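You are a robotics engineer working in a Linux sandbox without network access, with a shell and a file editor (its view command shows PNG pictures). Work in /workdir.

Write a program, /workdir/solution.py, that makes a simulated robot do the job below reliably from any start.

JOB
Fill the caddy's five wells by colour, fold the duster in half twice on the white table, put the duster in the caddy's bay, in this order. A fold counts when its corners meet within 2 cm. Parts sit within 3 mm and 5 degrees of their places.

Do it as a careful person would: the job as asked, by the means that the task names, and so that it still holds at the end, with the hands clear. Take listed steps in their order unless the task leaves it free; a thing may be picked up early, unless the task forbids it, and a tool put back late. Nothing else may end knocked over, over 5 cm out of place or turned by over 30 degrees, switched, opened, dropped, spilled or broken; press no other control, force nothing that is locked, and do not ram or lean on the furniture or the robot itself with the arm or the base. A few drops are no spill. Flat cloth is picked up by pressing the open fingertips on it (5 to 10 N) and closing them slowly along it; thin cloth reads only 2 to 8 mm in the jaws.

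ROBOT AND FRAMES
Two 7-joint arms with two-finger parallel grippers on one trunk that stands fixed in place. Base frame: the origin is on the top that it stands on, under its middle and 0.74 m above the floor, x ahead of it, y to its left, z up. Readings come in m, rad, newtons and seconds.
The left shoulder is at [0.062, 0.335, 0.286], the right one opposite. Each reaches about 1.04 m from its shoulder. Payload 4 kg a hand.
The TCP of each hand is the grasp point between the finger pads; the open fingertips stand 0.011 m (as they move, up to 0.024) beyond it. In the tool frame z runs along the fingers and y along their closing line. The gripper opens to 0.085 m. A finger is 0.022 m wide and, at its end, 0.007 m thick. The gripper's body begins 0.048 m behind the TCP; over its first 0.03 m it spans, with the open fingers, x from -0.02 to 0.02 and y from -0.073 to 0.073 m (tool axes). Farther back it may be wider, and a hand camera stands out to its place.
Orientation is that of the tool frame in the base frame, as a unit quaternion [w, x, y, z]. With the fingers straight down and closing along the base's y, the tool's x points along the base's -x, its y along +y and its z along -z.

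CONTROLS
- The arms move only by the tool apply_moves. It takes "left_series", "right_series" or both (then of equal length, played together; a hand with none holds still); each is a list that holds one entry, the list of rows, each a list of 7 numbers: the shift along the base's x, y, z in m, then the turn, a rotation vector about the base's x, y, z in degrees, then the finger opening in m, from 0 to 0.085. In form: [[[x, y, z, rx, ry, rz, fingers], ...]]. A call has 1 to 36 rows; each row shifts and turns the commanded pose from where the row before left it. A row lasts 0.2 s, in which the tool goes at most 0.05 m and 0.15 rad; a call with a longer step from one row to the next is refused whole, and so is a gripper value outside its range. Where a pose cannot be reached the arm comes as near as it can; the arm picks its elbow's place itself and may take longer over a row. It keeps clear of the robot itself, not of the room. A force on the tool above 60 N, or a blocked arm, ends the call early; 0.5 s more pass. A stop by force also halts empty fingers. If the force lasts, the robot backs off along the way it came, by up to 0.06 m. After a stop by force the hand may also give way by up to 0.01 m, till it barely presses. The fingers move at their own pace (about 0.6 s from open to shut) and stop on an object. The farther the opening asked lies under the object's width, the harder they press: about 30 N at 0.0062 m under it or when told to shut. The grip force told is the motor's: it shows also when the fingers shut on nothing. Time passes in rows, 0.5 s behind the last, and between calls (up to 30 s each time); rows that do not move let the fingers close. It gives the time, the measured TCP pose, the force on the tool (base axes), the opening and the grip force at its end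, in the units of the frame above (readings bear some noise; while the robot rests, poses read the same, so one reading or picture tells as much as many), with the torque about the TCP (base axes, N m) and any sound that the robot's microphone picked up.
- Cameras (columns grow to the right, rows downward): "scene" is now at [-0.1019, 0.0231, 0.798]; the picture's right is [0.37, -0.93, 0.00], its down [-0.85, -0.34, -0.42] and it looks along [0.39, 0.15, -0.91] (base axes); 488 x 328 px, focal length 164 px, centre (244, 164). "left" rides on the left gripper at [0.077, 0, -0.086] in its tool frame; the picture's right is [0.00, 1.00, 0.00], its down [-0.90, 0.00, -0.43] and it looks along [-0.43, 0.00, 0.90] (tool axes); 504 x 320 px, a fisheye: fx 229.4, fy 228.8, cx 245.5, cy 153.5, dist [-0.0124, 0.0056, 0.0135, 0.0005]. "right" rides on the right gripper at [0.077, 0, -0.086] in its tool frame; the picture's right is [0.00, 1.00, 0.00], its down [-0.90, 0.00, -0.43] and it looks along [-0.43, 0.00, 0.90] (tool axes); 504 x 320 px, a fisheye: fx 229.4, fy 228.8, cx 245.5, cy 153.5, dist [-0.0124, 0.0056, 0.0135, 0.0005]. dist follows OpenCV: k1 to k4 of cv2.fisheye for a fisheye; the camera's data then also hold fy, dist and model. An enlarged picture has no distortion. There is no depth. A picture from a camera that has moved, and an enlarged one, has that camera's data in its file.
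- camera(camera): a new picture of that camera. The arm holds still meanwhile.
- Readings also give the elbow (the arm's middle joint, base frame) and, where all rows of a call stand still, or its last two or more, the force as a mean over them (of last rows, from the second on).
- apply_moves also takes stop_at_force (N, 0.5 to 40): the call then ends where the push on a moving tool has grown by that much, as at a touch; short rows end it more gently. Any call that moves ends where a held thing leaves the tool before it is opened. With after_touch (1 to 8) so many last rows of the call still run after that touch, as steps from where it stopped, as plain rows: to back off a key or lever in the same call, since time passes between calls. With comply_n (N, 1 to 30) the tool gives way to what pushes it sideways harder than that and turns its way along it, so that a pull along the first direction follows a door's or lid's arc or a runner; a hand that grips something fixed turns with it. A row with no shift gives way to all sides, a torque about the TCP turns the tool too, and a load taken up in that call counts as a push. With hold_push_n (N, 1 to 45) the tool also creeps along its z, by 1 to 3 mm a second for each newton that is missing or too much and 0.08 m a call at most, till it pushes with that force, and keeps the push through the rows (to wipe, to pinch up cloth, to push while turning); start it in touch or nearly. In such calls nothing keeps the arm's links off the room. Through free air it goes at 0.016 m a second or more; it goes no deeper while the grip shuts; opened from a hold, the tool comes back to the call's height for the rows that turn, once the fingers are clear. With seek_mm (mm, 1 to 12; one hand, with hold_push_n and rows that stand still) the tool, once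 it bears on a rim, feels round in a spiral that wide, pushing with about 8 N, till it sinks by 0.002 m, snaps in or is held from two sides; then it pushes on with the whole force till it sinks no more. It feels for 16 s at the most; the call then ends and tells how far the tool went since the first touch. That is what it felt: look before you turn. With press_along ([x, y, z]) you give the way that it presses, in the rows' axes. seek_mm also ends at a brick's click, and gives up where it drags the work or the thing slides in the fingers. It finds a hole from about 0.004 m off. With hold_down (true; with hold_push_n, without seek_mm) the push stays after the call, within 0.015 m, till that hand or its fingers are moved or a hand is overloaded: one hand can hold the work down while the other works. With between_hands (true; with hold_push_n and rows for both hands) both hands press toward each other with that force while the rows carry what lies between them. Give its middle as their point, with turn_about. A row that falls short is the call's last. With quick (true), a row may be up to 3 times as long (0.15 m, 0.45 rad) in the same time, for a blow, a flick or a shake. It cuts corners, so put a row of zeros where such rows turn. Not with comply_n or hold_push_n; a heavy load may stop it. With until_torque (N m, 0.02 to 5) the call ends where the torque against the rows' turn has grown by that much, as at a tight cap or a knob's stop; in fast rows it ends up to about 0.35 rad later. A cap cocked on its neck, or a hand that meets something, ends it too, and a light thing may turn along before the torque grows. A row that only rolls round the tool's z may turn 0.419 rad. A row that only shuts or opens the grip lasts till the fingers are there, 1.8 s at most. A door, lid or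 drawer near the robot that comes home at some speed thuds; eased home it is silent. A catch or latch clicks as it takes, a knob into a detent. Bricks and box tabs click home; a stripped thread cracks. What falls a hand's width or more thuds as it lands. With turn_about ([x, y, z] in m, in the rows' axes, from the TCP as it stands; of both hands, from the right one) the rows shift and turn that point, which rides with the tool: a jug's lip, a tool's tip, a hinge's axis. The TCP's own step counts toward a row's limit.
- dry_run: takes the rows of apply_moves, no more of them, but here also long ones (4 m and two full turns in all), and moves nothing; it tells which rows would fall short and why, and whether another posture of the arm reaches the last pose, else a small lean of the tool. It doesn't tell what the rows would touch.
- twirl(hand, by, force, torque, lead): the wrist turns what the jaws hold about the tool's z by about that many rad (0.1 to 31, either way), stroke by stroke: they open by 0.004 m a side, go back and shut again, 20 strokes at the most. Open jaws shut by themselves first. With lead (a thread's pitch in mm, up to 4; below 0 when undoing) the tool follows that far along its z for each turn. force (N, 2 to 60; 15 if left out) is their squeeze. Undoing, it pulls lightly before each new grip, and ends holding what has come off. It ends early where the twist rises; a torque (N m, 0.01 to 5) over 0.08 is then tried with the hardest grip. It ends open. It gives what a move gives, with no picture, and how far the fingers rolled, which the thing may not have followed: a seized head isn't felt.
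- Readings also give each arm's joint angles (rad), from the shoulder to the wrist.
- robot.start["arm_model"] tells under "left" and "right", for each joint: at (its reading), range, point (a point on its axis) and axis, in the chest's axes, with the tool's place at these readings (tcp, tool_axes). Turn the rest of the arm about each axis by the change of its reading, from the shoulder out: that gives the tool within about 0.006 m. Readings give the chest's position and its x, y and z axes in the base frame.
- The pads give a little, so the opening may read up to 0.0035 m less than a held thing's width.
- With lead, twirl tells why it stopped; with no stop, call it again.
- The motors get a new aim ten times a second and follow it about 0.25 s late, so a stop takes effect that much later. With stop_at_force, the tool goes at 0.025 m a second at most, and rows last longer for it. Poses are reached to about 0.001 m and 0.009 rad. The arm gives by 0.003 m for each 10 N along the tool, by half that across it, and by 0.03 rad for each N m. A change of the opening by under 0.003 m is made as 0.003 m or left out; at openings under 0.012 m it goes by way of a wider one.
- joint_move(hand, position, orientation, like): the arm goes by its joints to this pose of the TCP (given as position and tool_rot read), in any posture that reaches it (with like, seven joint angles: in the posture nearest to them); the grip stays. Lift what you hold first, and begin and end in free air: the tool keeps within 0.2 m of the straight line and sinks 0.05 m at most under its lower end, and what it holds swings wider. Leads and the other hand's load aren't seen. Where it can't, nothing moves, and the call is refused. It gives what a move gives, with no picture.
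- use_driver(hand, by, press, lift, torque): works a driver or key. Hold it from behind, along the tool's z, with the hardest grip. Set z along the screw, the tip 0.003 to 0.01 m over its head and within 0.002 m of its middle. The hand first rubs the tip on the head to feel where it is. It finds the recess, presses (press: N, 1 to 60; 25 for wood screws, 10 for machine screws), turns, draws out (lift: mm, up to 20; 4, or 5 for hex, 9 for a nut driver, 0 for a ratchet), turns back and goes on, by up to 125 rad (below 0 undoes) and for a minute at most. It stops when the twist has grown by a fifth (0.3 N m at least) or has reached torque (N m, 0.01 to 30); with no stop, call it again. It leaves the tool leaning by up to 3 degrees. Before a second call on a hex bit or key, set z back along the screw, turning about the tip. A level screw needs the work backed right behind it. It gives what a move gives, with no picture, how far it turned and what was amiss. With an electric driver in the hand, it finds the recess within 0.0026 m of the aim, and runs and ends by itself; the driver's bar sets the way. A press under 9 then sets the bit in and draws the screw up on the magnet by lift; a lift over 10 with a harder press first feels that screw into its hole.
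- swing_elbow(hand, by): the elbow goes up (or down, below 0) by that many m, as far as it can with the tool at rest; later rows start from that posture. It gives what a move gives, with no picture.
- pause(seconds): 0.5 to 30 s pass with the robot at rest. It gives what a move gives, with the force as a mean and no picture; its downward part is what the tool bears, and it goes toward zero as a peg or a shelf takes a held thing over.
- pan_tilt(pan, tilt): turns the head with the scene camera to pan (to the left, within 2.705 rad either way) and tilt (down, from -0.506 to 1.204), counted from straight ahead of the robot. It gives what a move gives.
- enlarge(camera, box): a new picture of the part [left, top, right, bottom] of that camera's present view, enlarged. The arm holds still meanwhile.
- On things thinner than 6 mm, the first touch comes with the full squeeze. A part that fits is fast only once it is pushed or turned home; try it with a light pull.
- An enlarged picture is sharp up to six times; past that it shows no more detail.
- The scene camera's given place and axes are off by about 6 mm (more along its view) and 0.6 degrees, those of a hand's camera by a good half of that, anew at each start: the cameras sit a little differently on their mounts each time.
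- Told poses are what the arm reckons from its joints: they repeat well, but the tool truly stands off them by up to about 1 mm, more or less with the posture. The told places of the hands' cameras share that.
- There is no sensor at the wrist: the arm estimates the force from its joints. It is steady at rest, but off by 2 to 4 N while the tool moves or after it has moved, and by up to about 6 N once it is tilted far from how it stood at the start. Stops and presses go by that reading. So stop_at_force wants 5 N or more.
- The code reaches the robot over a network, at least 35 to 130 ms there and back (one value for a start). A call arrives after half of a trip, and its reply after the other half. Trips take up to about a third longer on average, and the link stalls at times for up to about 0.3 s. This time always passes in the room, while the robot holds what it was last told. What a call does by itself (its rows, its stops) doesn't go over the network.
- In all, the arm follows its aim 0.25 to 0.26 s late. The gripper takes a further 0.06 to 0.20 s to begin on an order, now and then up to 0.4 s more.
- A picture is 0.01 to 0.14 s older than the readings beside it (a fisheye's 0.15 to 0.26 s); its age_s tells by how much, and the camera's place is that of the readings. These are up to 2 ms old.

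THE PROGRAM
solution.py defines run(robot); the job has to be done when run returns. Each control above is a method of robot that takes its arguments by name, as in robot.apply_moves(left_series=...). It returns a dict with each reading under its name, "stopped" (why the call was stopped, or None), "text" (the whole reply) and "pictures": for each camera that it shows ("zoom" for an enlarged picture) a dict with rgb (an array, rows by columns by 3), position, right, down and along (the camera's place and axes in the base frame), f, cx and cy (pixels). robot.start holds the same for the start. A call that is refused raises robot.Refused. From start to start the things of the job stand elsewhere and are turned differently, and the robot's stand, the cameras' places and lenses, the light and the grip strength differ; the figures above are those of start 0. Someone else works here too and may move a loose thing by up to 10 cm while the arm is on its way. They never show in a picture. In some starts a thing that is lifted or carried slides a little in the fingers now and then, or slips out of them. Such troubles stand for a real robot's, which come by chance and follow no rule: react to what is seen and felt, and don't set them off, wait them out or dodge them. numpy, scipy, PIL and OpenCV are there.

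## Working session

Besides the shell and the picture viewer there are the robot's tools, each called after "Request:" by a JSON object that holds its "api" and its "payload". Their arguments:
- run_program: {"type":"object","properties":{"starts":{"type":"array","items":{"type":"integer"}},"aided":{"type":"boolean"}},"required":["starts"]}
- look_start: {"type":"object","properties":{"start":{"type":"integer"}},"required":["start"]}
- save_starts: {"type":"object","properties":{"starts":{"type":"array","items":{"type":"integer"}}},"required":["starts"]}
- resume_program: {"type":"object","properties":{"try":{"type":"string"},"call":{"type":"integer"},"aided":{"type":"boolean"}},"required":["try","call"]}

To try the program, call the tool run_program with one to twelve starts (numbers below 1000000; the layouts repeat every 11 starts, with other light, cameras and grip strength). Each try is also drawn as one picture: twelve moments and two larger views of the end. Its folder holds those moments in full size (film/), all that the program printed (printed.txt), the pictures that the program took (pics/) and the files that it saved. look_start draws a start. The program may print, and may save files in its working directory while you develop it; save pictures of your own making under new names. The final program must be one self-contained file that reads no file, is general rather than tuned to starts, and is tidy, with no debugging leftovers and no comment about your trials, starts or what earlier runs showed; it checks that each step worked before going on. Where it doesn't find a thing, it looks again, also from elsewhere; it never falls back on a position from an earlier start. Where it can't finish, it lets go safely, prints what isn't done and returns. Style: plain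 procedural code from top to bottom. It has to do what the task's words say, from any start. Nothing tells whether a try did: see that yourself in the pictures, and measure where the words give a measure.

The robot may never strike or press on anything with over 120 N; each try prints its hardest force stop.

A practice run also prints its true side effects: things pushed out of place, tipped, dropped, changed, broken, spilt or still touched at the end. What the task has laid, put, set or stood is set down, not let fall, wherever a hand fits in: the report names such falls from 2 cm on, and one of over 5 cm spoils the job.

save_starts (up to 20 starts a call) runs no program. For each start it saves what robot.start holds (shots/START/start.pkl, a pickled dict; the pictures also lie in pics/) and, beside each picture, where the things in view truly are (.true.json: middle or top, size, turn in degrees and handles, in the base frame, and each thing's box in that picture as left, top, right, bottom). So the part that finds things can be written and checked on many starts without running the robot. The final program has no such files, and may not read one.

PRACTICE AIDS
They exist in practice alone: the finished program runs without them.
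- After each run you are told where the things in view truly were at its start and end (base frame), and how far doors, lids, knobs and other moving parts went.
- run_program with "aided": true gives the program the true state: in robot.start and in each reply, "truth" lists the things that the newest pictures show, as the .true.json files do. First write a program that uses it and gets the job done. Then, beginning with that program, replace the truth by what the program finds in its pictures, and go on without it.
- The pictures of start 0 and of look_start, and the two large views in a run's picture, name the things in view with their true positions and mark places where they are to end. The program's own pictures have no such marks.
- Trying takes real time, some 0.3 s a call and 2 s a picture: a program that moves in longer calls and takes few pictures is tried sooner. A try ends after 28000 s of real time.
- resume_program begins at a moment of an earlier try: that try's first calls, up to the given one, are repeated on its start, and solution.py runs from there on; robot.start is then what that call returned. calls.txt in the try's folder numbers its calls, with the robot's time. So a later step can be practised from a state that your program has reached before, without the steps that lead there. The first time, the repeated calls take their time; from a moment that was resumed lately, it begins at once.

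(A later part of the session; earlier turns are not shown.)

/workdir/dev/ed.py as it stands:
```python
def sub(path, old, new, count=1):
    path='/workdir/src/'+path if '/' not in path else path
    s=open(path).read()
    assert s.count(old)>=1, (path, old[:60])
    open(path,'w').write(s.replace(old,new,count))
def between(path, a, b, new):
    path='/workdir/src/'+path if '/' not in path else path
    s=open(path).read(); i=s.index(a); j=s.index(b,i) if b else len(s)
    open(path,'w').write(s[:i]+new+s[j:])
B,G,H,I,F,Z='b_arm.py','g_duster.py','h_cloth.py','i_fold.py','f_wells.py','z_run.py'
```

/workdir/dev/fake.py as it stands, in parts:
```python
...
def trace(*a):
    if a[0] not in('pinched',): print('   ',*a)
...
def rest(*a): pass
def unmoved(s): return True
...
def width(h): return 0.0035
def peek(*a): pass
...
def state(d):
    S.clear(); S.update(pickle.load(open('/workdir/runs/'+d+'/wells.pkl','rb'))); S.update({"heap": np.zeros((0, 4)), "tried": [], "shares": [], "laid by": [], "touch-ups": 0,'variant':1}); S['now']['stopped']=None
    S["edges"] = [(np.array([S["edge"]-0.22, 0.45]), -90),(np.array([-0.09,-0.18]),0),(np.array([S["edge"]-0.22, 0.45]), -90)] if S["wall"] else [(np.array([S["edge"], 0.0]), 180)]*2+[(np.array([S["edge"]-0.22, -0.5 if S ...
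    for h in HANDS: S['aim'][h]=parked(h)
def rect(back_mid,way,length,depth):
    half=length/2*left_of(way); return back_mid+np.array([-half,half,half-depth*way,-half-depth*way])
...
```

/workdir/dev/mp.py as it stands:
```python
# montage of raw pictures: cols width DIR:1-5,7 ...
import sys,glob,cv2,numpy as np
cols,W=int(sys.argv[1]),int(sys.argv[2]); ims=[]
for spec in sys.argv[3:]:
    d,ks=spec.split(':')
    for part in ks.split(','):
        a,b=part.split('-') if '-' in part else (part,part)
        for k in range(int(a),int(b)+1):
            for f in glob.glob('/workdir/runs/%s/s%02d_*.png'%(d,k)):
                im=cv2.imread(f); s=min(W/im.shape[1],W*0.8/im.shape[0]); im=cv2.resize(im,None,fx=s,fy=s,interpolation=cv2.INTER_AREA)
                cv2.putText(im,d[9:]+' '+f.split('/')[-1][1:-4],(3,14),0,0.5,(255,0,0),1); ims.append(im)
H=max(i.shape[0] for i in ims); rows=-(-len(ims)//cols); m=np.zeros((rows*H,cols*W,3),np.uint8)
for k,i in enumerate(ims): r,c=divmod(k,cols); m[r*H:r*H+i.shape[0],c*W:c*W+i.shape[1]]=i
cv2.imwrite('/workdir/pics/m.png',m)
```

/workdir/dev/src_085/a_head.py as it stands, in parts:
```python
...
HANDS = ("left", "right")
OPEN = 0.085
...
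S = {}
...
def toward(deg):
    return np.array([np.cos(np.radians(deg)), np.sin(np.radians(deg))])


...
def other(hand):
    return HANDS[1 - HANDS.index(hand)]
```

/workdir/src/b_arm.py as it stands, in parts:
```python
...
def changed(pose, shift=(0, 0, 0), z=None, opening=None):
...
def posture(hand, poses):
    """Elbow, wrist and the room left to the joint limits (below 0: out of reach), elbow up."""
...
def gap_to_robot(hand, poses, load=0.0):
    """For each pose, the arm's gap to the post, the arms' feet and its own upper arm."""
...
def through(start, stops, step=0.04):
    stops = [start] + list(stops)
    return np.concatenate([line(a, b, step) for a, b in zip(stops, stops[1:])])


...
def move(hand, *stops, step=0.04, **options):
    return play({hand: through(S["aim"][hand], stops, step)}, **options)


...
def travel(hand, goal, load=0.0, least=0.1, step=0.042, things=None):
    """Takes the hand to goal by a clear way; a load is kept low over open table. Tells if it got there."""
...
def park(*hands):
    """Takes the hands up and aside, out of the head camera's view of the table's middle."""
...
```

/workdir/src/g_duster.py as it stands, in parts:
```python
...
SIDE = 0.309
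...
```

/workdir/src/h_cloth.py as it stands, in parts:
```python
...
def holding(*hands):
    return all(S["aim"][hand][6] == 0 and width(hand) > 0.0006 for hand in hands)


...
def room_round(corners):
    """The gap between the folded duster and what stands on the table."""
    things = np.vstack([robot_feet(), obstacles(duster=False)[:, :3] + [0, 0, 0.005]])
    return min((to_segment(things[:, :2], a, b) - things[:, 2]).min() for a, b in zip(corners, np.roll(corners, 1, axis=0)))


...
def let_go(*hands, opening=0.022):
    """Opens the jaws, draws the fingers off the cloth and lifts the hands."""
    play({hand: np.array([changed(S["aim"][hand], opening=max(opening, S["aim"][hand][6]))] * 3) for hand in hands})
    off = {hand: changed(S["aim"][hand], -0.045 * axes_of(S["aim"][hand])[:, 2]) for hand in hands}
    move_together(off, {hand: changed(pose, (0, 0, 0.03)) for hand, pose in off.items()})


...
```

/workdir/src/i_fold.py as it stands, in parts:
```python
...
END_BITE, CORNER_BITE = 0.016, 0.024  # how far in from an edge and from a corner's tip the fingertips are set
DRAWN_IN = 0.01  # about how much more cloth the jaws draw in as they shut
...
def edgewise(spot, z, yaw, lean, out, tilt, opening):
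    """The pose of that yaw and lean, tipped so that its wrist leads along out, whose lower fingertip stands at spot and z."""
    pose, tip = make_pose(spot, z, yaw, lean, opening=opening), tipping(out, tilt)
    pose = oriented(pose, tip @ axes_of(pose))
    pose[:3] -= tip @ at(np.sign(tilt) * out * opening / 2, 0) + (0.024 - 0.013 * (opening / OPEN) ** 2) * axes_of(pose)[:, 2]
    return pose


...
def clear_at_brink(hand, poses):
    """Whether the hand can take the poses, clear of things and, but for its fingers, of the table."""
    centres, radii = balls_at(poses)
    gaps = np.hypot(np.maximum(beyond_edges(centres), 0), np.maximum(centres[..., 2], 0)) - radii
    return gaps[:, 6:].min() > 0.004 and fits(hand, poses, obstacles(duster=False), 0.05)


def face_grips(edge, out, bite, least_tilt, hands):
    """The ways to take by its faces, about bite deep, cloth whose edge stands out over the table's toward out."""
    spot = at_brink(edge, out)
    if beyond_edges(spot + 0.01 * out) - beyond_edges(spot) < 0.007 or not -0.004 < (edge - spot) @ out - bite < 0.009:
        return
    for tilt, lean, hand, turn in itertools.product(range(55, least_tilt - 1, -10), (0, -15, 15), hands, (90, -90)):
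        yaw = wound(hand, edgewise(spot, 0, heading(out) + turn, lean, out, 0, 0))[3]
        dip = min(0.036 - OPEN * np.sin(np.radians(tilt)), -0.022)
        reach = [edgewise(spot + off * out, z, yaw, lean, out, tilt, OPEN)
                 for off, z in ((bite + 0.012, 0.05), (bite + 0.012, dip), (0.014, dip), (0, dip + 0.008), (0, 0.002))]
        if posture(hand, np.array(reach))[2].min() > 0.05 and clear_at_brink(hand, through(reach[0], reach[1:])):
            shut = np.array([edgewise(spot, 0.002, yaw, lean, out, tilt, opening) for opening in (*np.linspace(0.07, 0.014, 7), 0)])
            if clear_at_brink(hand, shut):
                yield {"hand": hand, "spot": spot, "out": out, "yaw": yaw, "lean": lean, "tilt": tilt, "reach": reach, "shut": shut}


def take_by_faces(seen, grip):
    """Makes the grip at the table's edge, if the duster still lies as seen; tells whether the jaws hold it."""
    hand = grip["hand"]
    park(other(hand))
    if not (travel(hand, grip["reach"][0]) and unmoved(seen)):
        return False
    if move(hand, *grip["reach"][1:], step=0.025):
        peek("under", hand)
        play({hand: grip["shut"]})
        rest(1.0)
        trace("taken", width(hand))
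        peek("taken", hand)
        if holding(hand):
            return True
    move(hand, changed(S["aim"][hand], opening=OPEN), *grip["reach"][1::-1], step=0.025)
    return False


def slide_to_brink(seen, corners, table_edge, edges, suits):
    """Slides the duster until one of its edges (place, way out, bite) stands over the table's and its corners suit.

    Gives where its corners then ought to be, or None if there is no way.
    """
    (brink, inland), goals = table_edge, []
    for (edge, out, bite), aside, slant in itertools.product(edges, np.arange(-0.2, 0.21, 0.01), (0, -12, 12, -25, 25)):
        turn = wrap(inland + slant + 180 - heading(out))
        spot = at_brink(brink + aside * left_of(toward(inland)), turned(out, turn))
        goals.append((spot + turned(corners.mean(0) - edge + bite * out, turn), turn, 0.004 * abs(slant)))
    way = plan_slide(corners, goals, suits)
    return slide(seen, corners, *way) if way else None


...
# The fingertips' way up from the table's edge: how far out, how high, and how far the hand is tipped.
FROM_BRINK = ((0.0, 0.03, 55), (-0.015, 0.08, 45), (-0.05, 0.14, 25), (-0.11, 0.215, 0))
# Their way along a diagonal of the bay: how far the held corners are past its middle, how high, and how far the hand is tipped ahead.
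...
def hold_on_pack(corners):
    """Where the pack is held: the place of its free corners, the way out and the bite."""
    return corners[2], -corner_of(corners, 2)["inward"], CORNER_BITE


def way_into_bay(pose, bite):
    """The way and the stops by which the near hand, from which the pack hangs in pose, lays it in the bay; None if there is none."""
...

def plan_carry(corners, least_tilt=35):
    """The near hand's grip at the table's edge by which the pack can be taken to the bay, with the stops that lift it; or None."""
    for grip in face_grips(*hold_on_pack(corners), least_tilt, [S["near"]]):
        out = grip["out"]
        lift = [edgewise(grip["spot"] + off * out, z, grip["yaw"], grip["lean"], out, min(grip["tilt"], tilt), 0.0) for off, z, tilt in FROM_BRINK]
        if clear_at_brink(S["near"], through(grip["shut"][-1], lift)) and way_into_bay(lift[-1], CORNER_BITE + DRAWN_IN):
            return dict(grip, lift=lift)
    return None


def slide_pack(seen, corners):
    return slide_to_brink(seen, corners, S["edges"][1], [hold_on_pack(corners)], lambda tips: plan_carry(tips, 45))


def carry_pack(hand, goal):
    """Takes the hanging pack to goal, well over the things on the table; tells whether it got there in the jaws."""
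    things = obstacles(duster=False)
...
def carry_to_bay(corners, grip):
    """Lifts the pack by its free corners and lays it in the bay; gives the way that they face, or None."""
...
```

```bash
cd /workdir && cat > /tmp/e3.py <<'E'
exec(open('/workdir/dev/ed.py').read())
between(I,'def take_by_faces','def slide_to_brink','''def take_by_faces(seen, grip):
    """Makes the grip at the table's edge, if the duster still lies as seen; tells whether the jaws hold it."""
    hand, way = grip["hand"], grip["approach"]
    park(other(hand))
    if not (travel(hand, way[0]) and move(hand, *way)):
        return False
    if unmoved(seen):
        if move(hand, *grip["reach"], step=0.025):
            peek("under", hand)
            play({hand: grip["shut"]})
            rest(1.0)
            trace("taken", width(hand))
            peek("taken", hand)
            if holding(hand):
                return True
        move(hand, changed(S["aim"][hand], opening=OPEN), grip["reach"][0], step=0.025)
    move(hand, *way[::-1], step=0.025)
    return False


''')
sub(I,'''"tilt": tilt, "reach": reach, "shut": shut}''','''"tilt": tilt,
                       "approach": reach[:1], "reach": reach[1:], "shut": shut}''')
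between(I,'def plan_carry','def slide_pack','''def plan_carry(corners, least_tilt=35):
    """The near hand's grip at the table's edge by which the pack can be taken to the bay, with the stops that lift it; or None.

    The hand comes by the way on which it will leave.
    """
    for grip in face_grips(*hold_on_pack(corners), least_tilt, [S["near"]]):
        lift, approach = ([edgewise(grip["spot"] + off * grip["out"], z, grip["yaw"], grip["lean"], grip["out"], min(grip["tilt"], tilt), opening)
                           for off, z, tilt in FROM_BRINK] for opening in (0.0, OPEN))
        approach = approach[:0:-1] + grip["approach"]
        if (clear_at_brink(S["near"], through(grip["shut"][-1], lift)) and clear_at_brink(S["near"], through(approach[0], approach))
                and way_into_bay(lift[-1], CORNER_BITE + DRAWN_IN)):
            return dict(grip, lift=lift, approach=approach)
    return None


''')
sub(I,'(-0.05, 0.14, 25), (-0.11, 0.215, 0))','(-0.05, 0.14, 25), (-0.11, 0.215, 0), (-0.2, 0.235, 0))')
E
python3 /tmp/e3.py; cat > dev/q8.py <<'E'
exec(open('/workdir/dev/fake.py').read())
_play=play
def play(paths,**k):
    for h,p in paths.items():
        if SHOW: print('PLAY',h,len(p),'robot gap %.3f room %.2f'%(gap_to_robot(h,p).min(),posture(h,p)[2].min())); print(np.c_[p[:,:3]*1000,p[:,3:6]][::-max(1,len(p)//7)][::-1].round().astype(int).tolist())
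    return _play(paths,**k)
for d in sys.argv[1:]:
    state(d); SHOW=0; print(d)
    tips=rect(np.array([0.43,0.317]) if S['wall'] else np.array([0.33,-0.3]),toward(90),SIDE/2,SIDE/2)
    SHOW=S['wall']
    for _ in range(4):
        if not plan_carry(tips): tips=slide_pack(None,tips); park(*HANDS); print(' slid',tips.round(3).tolist(),round(room_round(tips),3))
    plan=plan_carry(tips); SHOW=1
    print('take',take_by_faces(None,plan)); print(carry_to_bay(tips,plan))
    S['aim'][S['near']]=plan['approach'][0]; SHOW=0; park(S['near'])
    print('from behind'); S['aim'][S['near']]=plan['reach'][-1]; SHOW=1; let_go(S['near']); park(S['near'])
E
python3 dev/q8.py 083_start46 2>&1 | cut -c1-330
```

```text
083_start46
    slide left [  0.43    0.24    0.02  -31.951   0.      0.      0.07 ] [  0.09   -0.14    0.02  -76.951   0.      0.      0.07 ] [ 0.09 -0.14]
PLAY left 17 robot gap 0.185 room 0.40
[[236, 580, 374, 67, -9, 0], [287, 551, 351, 52, -8, 0], [333, 513, 327, 37, -6, 0], [372, 465, 302, 22, -5, 0], [403, 408, 276, 7, -4, 0], [423, 345, 249, -9, -2, 0], [431, 277, 222, -24, -1, 0], [430, 240, 168, -32, 0, 0], [430, 240, 85, -32, 0, 0]]
PLAY left 2 robot gap 0.181 room 0.28
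[[430, 240, 65, -32, 0, 0], [430, 240, 45, -32, 0, 0]]
PLAY left 10 robot gap 0.178 room 0.16
[[430, 240, 41, -32, 0, 0], [430, 240, 37, -32, 0, 0], [430, 240, 33, -32, 0, 0], [430, 240, 29, -32, 0, 0], [430, 240, 25, -32, 0, 0], [430, 240, 21, -32, 0, 0], [430, 240, 17, -32, 0, 0], [430, 240, 13, -32, 0, 0], [430, 240, 9, -32, 0, 0], [430, 240, 5, -32, 0, 0]]
PLAY left 44 robot gap 0.039 room 0.05
[[422, 231, 5, -33, 0, 0], [375, 178, 5, -39, 0, 0], [327, 125, 5, -46, 0, 0], [280, 72, 5, -52, 0, 0], [232, 19, 5, -58, 0, 0], [185, -34, 5, -64, 0, 0], [137, -87, 5, -71, 0, 0], [90, -140, 5, -77, 0, 0]]
PLAY left 3 robot gap 0.039 room 0.43
[[90, -140, 33, -77, 0, 0], [90, -140, 62, -77, 0, 0], [90, -140, 90, -77, 0, 0]]
PLAY left 27 robot gap 0.039 room 0.55
[[159, -120, 140, -68, -1, 0], [266, -62, 140, -52, -2, 0], [352, 23, 140, -35, -3, 0], [409, 125, 164, -19, -4, 0], [434, 235, 209, -2, -5, 0], [426, 347, 255, 16, -6, 0], [384, 451, 300, 34, -7, 0], [310, 536, 345, 54, -9, 0], [210, 590, 380, 75, -10, 0]]
 slid [[0.199, -0.14], [0.09, -0.031], [-0.019, -0.14], [0.09, -0.249]] 0.028
    slide left [ 0.098 -0.14   0.02  -2.37  20.     0.     0.07 ] [-0.003 -0.18   0.02  -2.37  20.     0.     0.07 ] [-0.011 -0.18 ]
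PLAY left 26 robot gap 0.071 room 0.61
[[280, 557, 359, 67, -7, 0], [364, 481, 314, 57, -3, 0], [417, 381, 268, 47, 1, 0], [436, 269, 223, 38, 4, 0], [421, 157, 177, 29, 8, 0], [375, 53, 132, 21, 11, 0], [300, -36, 100, 13, 14, 0], [199, -104, 100, 5, 17, 0], [98, -140, 85, -2, 20, 0]]
PLAY left 2 robot gap 0.071 room 0.64
[[98, -140, 65, -2, 20, 0], [98, -140, 45, -2, 20, 0]]
PLAY left 10 robot gap 0.071 room 0.57
[[98, -140, 41, -2, 20, 0], [98, -140, 37, -2, 20, 0], [98, -140, 33, -2, 20, 0], [98, -140, 29, -2, 20, 0], [98, -140, 25, -2, 20, 0], [98, -140, 21, -2, 20, 0], [98, -140, 17, -2, 20, 0], [98, -140, 13, -2, 20, 0], [98, -140, 9, -2, 20, 0], [98, -140, 5, -2, 20, 0]]
PLAY left 11 robot gap 0.030 room 0.55
[[98, -140, 5, -2, 20, 0], [88, -144, 5, -2, 20, 0], [78, -148, 5, -2, 20, 0], [67, -152, 5, -2, 20, 0], [57, -156, 5, -2, 20, 0], [47, -160, 5, -2, 20, 0], [37, -164, 5, -2, 20, 0], [27, -168, 5, -2, 20, 0], [17, -172, 5, -2, 20, 0], [7, -176, 5, -2, 20, 0], [-3, -180, 5, -2, 20, 0]]
PLAY left 3 robot gap 0.030 room 0.60
[[-3, -180, 33, -2, 20, 0], [-3, -180, 62, -2, 20, 0], [-3, -180, 90, -2, 20, 0]]
PLAY left 30 robot gap 0.027 room 0.61
[[29, -178, 140, -1, 19, 0], [187, -136, 140, 9, 16, 0], [322, -44, 140, 18, 12, 0], [414, 90, 147, 29, 8, 0], [449, 237, 208, 39, 4, 0], [425, 387, 269, 50, 0, 0], [342, 513, 330, 62, -5, 0], [210, 590, 380, 75, -10, 0]]
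 slid [[0.098, -0.18], [-0.011, -0.071], [-0.12, -0.18], [-0.011, -0.289]] 0.024
PLAY right 22 robot gap 0.078 room 0.18
[[233, -567, 377, -68, -10, 0], [282, -490, 340, -45, -8, 0], [302, -407, 305, -23, -7, 0], [294, -327, 273, 0, -5, 0], [263, -260, 243, 23, -4, 0], [216, -212, 216, 45, -3, 0], [160, -185, 229, 68, -1, 0], [104, -180, 246, 90, 0, 0]]
PLAY right 13 robot gap 0.041 room 0.15
[[104, -180, 246, 90, 0, 0], [74, -180, 239, 90, 0, 0], [44, -180, 233, 90, 0, 0], [14, -180, 226, 90, 0, 0], [7, -180, 211, 90, 0, -6], [1, -180, 197, 90, 0, -12], [-6, -180, 182, 90, 0, -19], [-12, -180, 168, 90, 0, -25], [-28, -180, 151, 90, 0, -32], [-43, -180, 135, 90, 0, -38], [-59, -180, 118, 90, 0, -45], [-88, -180, 104,
PLAY right 8 robot gap 0.118 room 0.17
[[-117, -180, 70, 90, 0, -55], [-117, -180, 49, 90, 0, -55], [-117, -180, 28, 90, 0, -55], [-117, -180, 7, 90, 0, -55], [-95, -180, 7, 90, 0, -55], [-81, -180, 15, 90, 0, -55], [-81, -180, 29, 90, 0, -55], [-81, -180, 43, 90, 0, -55]]
PLAY right 8 robot gap 0.125 room 0.17
[[-88, -180, 39, 90, 0, -55], [-93, -180, 37, 90, 0, -55], [-97, -180, 34, 90, 0, -55], [-101, -180, 31, 90, 0, -55], [-105, -180, 28, 90, 0, -55], [-108, -180, 25, 90, 0, -55], [-111, -180, 21, 90, 0, -55], [-116, -180, 16, 90, 0, -55]]
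    taken 0.0035
take True
    fold 3 55 0
    bite 0.03399999999995192
PLAY right 26 robot gap 0.041 room 0.15
[[-116, -180, 44, 90, 0, -55], [-102, -180, 84, 90, 0, -47], [-84, -180, 119, 90, 0, -38], [-63, -180, 151, 90, 0, -28], [-36, -180, 184, 90, 0, -18], [-6, -180, 217, 90, 0, -7], [27, -180, 242, 90, 0, 0], [65, -180, 250, 90, 0, 0], [104, -180, 259, 90, 0, 0]]
PLAY right 27 robot gap 0.080 room 0.19
[[149, -195, 240, 73, 0, 0], [188, -224, 240, 56, 0, 0], [218, -265, 269, 39, 0, 0], [235, -313, 275, 22, 0, 0], [237, -366, 324, 5, 0, 0], [224, -418, 333, -12, 0, 0], [194, -466, 333, -29, 0, 0], [154, -502, 319, -45, 0, 0], [154, -502, 245, -45, 0, 0]]
    over the bay [-0.71  -0.704] 0.0035 [  0.016  -0.638   0.044 -45.222   0.     45.      0.   ]
PLAY right 22 robot gap 0.111 room 0.29
[[152, -503, 232, -45, 0, 3], [142, -513, 198, -45, 0, 12], [119, -536, 177, -45, 0, 18], [97, -558, 151, -45, 0, 25], [76, -579, 124, -45, 0, 32], [57, -597, 95, -45, 0, 39], [40, -614, 65, -45, 0, 45], [16, -638, 44, -45, 0, 45]]
PLAY right 10 robot gap 0.218 room 0.44
[[16, -638, 44, -45, 0, 45], [16, -638, 44, -45, 0, 45], [16, -638, 44, -45, 0, 45], [9, -645, 53, -45, 0, 45], [3, -652, 63, -45, 0, 45], [-4, -658, 72, -45, 0, 45], [-4, -658, 87, -45, 0, 45], [-4, -658, 101, -45, 0, 45], [-4, -658, 116, -45, 0, 45], [-4, -658, 130, -45, 0, 45]]
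[-0.71  -0.704]
from behind
PLAY right 3 robot gap 0.119 room 0.20
[[-81, -180, 43, 90, 0, -55], [-81, -180, 43, 90, 0, -55], [-81, -180, 43, 90, 0, -55]]
PLAY right 5 robot gap 0.127 room 0.17
[[-93, -180, 52, 90, 0, -55], [-105, -180, 60, 90, 0, -55], [-117, -180, 69, 90, 0, -55], [-117, -180, 84, 90, 0, -55], [-117, -180, 99, 90, 0, -55]]
    hard to park right [ -0.117  -0.18    0.099  90.      0.    -55.      0.085]
PLAY right 6 robot gap 0.101 room 0.01
[[-117, -180, 137, 90, 0, -55], [-117, -180, 176, 90, 0, -55], [-117, -180, 214, 90, 0, -55], [-117, -180, 253, 90, 0, -55], [-117, -180, 291, 90, 0, -55], [-117, -180, 330, 90, 0, -55]]
PLAY right 12 robot gap 0.023 room 0.08
[[-78, -175, 335, 90, 0, -50], [-39, -171, 340, 90, 0, -46], [1, -166, 345, 90, 0, -41], [40, -161, 350, 90, 0, -37], [79, -157, 355, 90, 0, -32], [119, -152, 360, 90, 0, -27], [158, -147, 365, 90, 0, -23], [197, -142, 370, 90, 0, -18], [237, -138, 375, 90, 0, -14], [276, -133, 380, 90, 0, -9], [315, -128, 385, 90, 0, -5], [355,
PLAY right 22 robot gap 0.200 room 0.43
[[367, -148, 387, 83, 0, 0], [392, -224, 355, 60, -2, 0], [399, -302, 324, 38, -3, 0], [389, -377, 293, 15, -5, 0], [363, -447, 301, -8, -6, 0], [322, -507, 331, -30, -7, 0], [270, -556, 359, -53, -9, 0], [210, -590, 380, -75, -10, 0]]
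```

```bash
cd /workdir && for d in runs/08[345]_start*; do grep -B2 "in bay" $d/log.txt | grep -v "^--" | sed "s|^|${d:5} |" | cut -c1-200 | sed 's/TRUE \([0-9]*\).*dist/T\1/' | paste - - - | tr -s '\t ' ' ' | sed 's/ 08._start[0-9]* \[[0-9]* [0-9]*s\]//g'; done
```

```text
083_start40 [929 1544s] caddy stays 0.8583 T30 [4, 5, 7, 8, 10, 11] in bay 1.0 [-0.0013 -0.0066]
083_start44 [483 795s] caddy stays 0.8223 T22 [4, 10, 11, 13, 20, 21] in bay 1.0 [-0.0026 -0.0031]
083_start45 [546 829s] caddy stays 0.8649 T22 [4, 7, 10, 21, 24, 24] in bay 1.0 [-0.0038 -0.0059]
083_start47 [602 1030s] caddy stays 0.8172 T29 [5, 6, 10, 15, 16, 17] in bay 1.0 [ 0.0016 -0.0024]
083_start49 [564 959s] caddy stays 0.7271 T26 [3, 6, 6, 11, 13, 14] in bay 1.0 [ 0.0003 -0.0034]
083_start52 [633 1123s] caddy stays 0.8114 T36 [7, 19, 21, 21, 25, 26] in bay 1.0 [-0.0063 0.0121]
084_start55 [950 1634s] T41 [15, 17, 18, 21, 25, 26] neat 2 [0.155 0.1631 0.1531 0.1588] 0.2622 in bay 1.0 [-0.0014 -0.0082]
084_start59 [522 845s] T28 [3, 5, 9, 11, 12, 15] neat 2 [0.1573 0.1568 0.1571 0.1546] 0.2592 in bay 1.0 [-0.0041 -0.005 ]
084_start60 [731 1305s] T35 [2, 9, 10, 12, 12, 13] neat 2 [0.1458 0.1464 0.1572 0.1579] 0.2482 in bay 1.0 [-0.001 -0.0092]
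084_start62 [542 890s] T27 [4, 5, 9, 10, 12, 14] neat 2 [0.1577 0.1558 0.1581 0.1553] 0.261 in bay 1.0 [ 0.0033 -0.0045]
084_start63 [833 1424s] T42 [4, 7, 9, 24, 25, 32] neat 2 [0.172 0.1536 0.1389 0.1511] 0.2543 in bay 1.0 [-0.0146 0.002 ]
085_start71 [599 1025s] T37 [8, 10, 12, 16, 17, 25] neat 2 [0.1501 0.1588 0.1297 0.1584] 0.2464 in bay 1.0 [ 0.0041 -0.0006]
085_start71 [613 1046s] caddy stays 0.6264 T39 [6, 66, 72, 192, 200, 201] in bay 0.6353 [-0.0152 -0.0599]
085_start71 [914 1604s] T71 [6, 7, 8, 10, 14, 18] neat 2 [0.1551 0.1508 0.1274 0.1638] 0.2333 in bay 1.0 [-0.0052 0.0017]
085_start72 [437 690s] T34 [6, 9, 12, 13, 13, 20] neat 2 [0.1486 0.1542 0.1628 0.1531] 0.2507 in bay 1.0 [0.0049 0.0033]
085_start72 [452 711s] T36 [8, 12, 14, 14, 17, 21] neat 2 [0.1388 0.1562 0.1637 0.1655] 0.2569 in bay 0.9998 [-0.022 0.0248]
085_start74 [866 1552s] T69 [17, 27, 45, 55, 55, 62] neat 2 [0.1546 0.1589 0.1455 0.1692] 0.2433 in bay 1.0 [ 0.0004 -0.016 ]
085_start75 [446 746s] T29 [9, 9, 16, 17, 24, 24] neat 2 [0.1659 0.1583 0.1589 0.1414] 0.2566 in bay 1.0 [-0.0046 0.0028]
085_start75 [461 765s] T31 [6, 8, 14, 18, 19, 22] neat 2 [0.1642 0.161 0.161 0.1346] 0.2551 in bay 1.0 [-0.0009 0.0137]
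085_start75 [752 1348s] caddy stays 0.7428 T62 [8, 9, 9, 13, 14, 14] in bay 1.0 [ 0.0038 -0.0042]
085_start78 [685 1263s] T53 [5, 6, 11, 12, 13, 13] neat 2 [0.1586 0.1584 0.1548 0.1525] 0.2565 in bay 1.0 [-0.0032 0.0023]
085_start78 [700 1283s] T55 [3, 5, 5, 6, 9, 9] neat 2 [0.1525 0.1599 0.1552 0.1574] 0.2559 in bay 1.0 [-0.0221 0.021 ]
085_start80 [521 920s] T34 [6, 8, 14, 15, 19, 20] neat 2 [0.1538 0.1595 0.1331 0.1585] 0.2453 in bay 1.0 [0.0081 0.0032]
085_start80 [536 941s] T36 [5, 7, 13, 13, 13, 15] neat 2 [0.155 0.1609 0.1397 0.1578] 0.2489 in bay 1.0 [0.0013 0.0158]
085_start85 [666 1054s] T34 [6, 40, 46, 52, 63, 67] neat 2 [0.1373 0.1578 0.1596 0.1613] 0.2528 in bay 1.0 [ 0.0024 -0.01 ]
085_start85 [681 1076s] T36 [4, 11, 41, 44, 51, 55] neat 2 [0.1477 0.1574 0.1612 0.1585] 0.2569 in bay 1.0 [-0.0032 -0.0166]
```

```bash
cd /workdir && python3 dev/mp.py 5 390 083_start40:30 083_start44:22 083_start45:22 083_start47:29 083_start49:26 084_start59:28 084_start60:35 084_start62:27,29 085_start71:37,39,71 085_start72:34,36 085_start75:29,31,62 085_start78:53,55 085_start80:34,36 085_start85:34,36,37 085_start72:37; for d in runs/08[45]_start*; do grep -E "flip" $d/log.txt | sed "s|^|${d:5} |" | cut -c1-200; done
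```

```text
085_start71 [590 1012s] over the bay [ 0.702  -0.7122] 0.0052 [  0.3243   0.4645   0.0434  33.857  -10.5453  45.993    0.    ] flip 1.0
085_start71 [905 1592s] over the bay [ 0.702  -0.7122] 0.0044 [  0.3264   0.4624   0.0434  33.857  -10.5453  45.993    0.    ] flip 1.0
085_start72 [428 678s] over the bay [ 0.7113 -0.7029] 0.0043 [  0.338    0.4626   0.0434  34.6105 -10.5453  45.993    0.    ] flip 1.0
085_start74 [857 1539s] over the bay [ 0.71   -0.7042] 0.0032 [   0.1327   -0.6405    0.0434 -145.4952   10.5453  -45.993     0.    ] flip 1.0
085_start75 [437 734s] over the bay [ 0.709  -0.7052] 0.0041 [  0.3843   0.5696   0.0434  34.4263 -10.5453  45.993    0.    ] flip 1.0
085_start75 [744 1336s] over the bay [ 0.709  -0.7052] 0.0041 [  0.3797   0.5741   0.0434  34.4263 -10.5453  45.993    0.    ] flip 1.0
085_start78 [676 1250s] over the bay [ 0.7107 -0.7035] 0.004 [  0.3811   0.4599   0.0434  34.5641 -10.5453  45.993    0.    ] flip 1.0
085_start80 [512 908s] over the bay [ 0.7114 -0.7028] 0.004 [  0.3305   0.4617   0.0434  34.6231 -10.5453  45.993    0.    ] flip 1.0
085_start85 [657 1042s] over the bay [ 0.7103 -0.7039] 0.0042 [   0.1317   -0.6383    0.0434 -145.4699   10.5453  -45.993     0.    ] flip 1.0
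```

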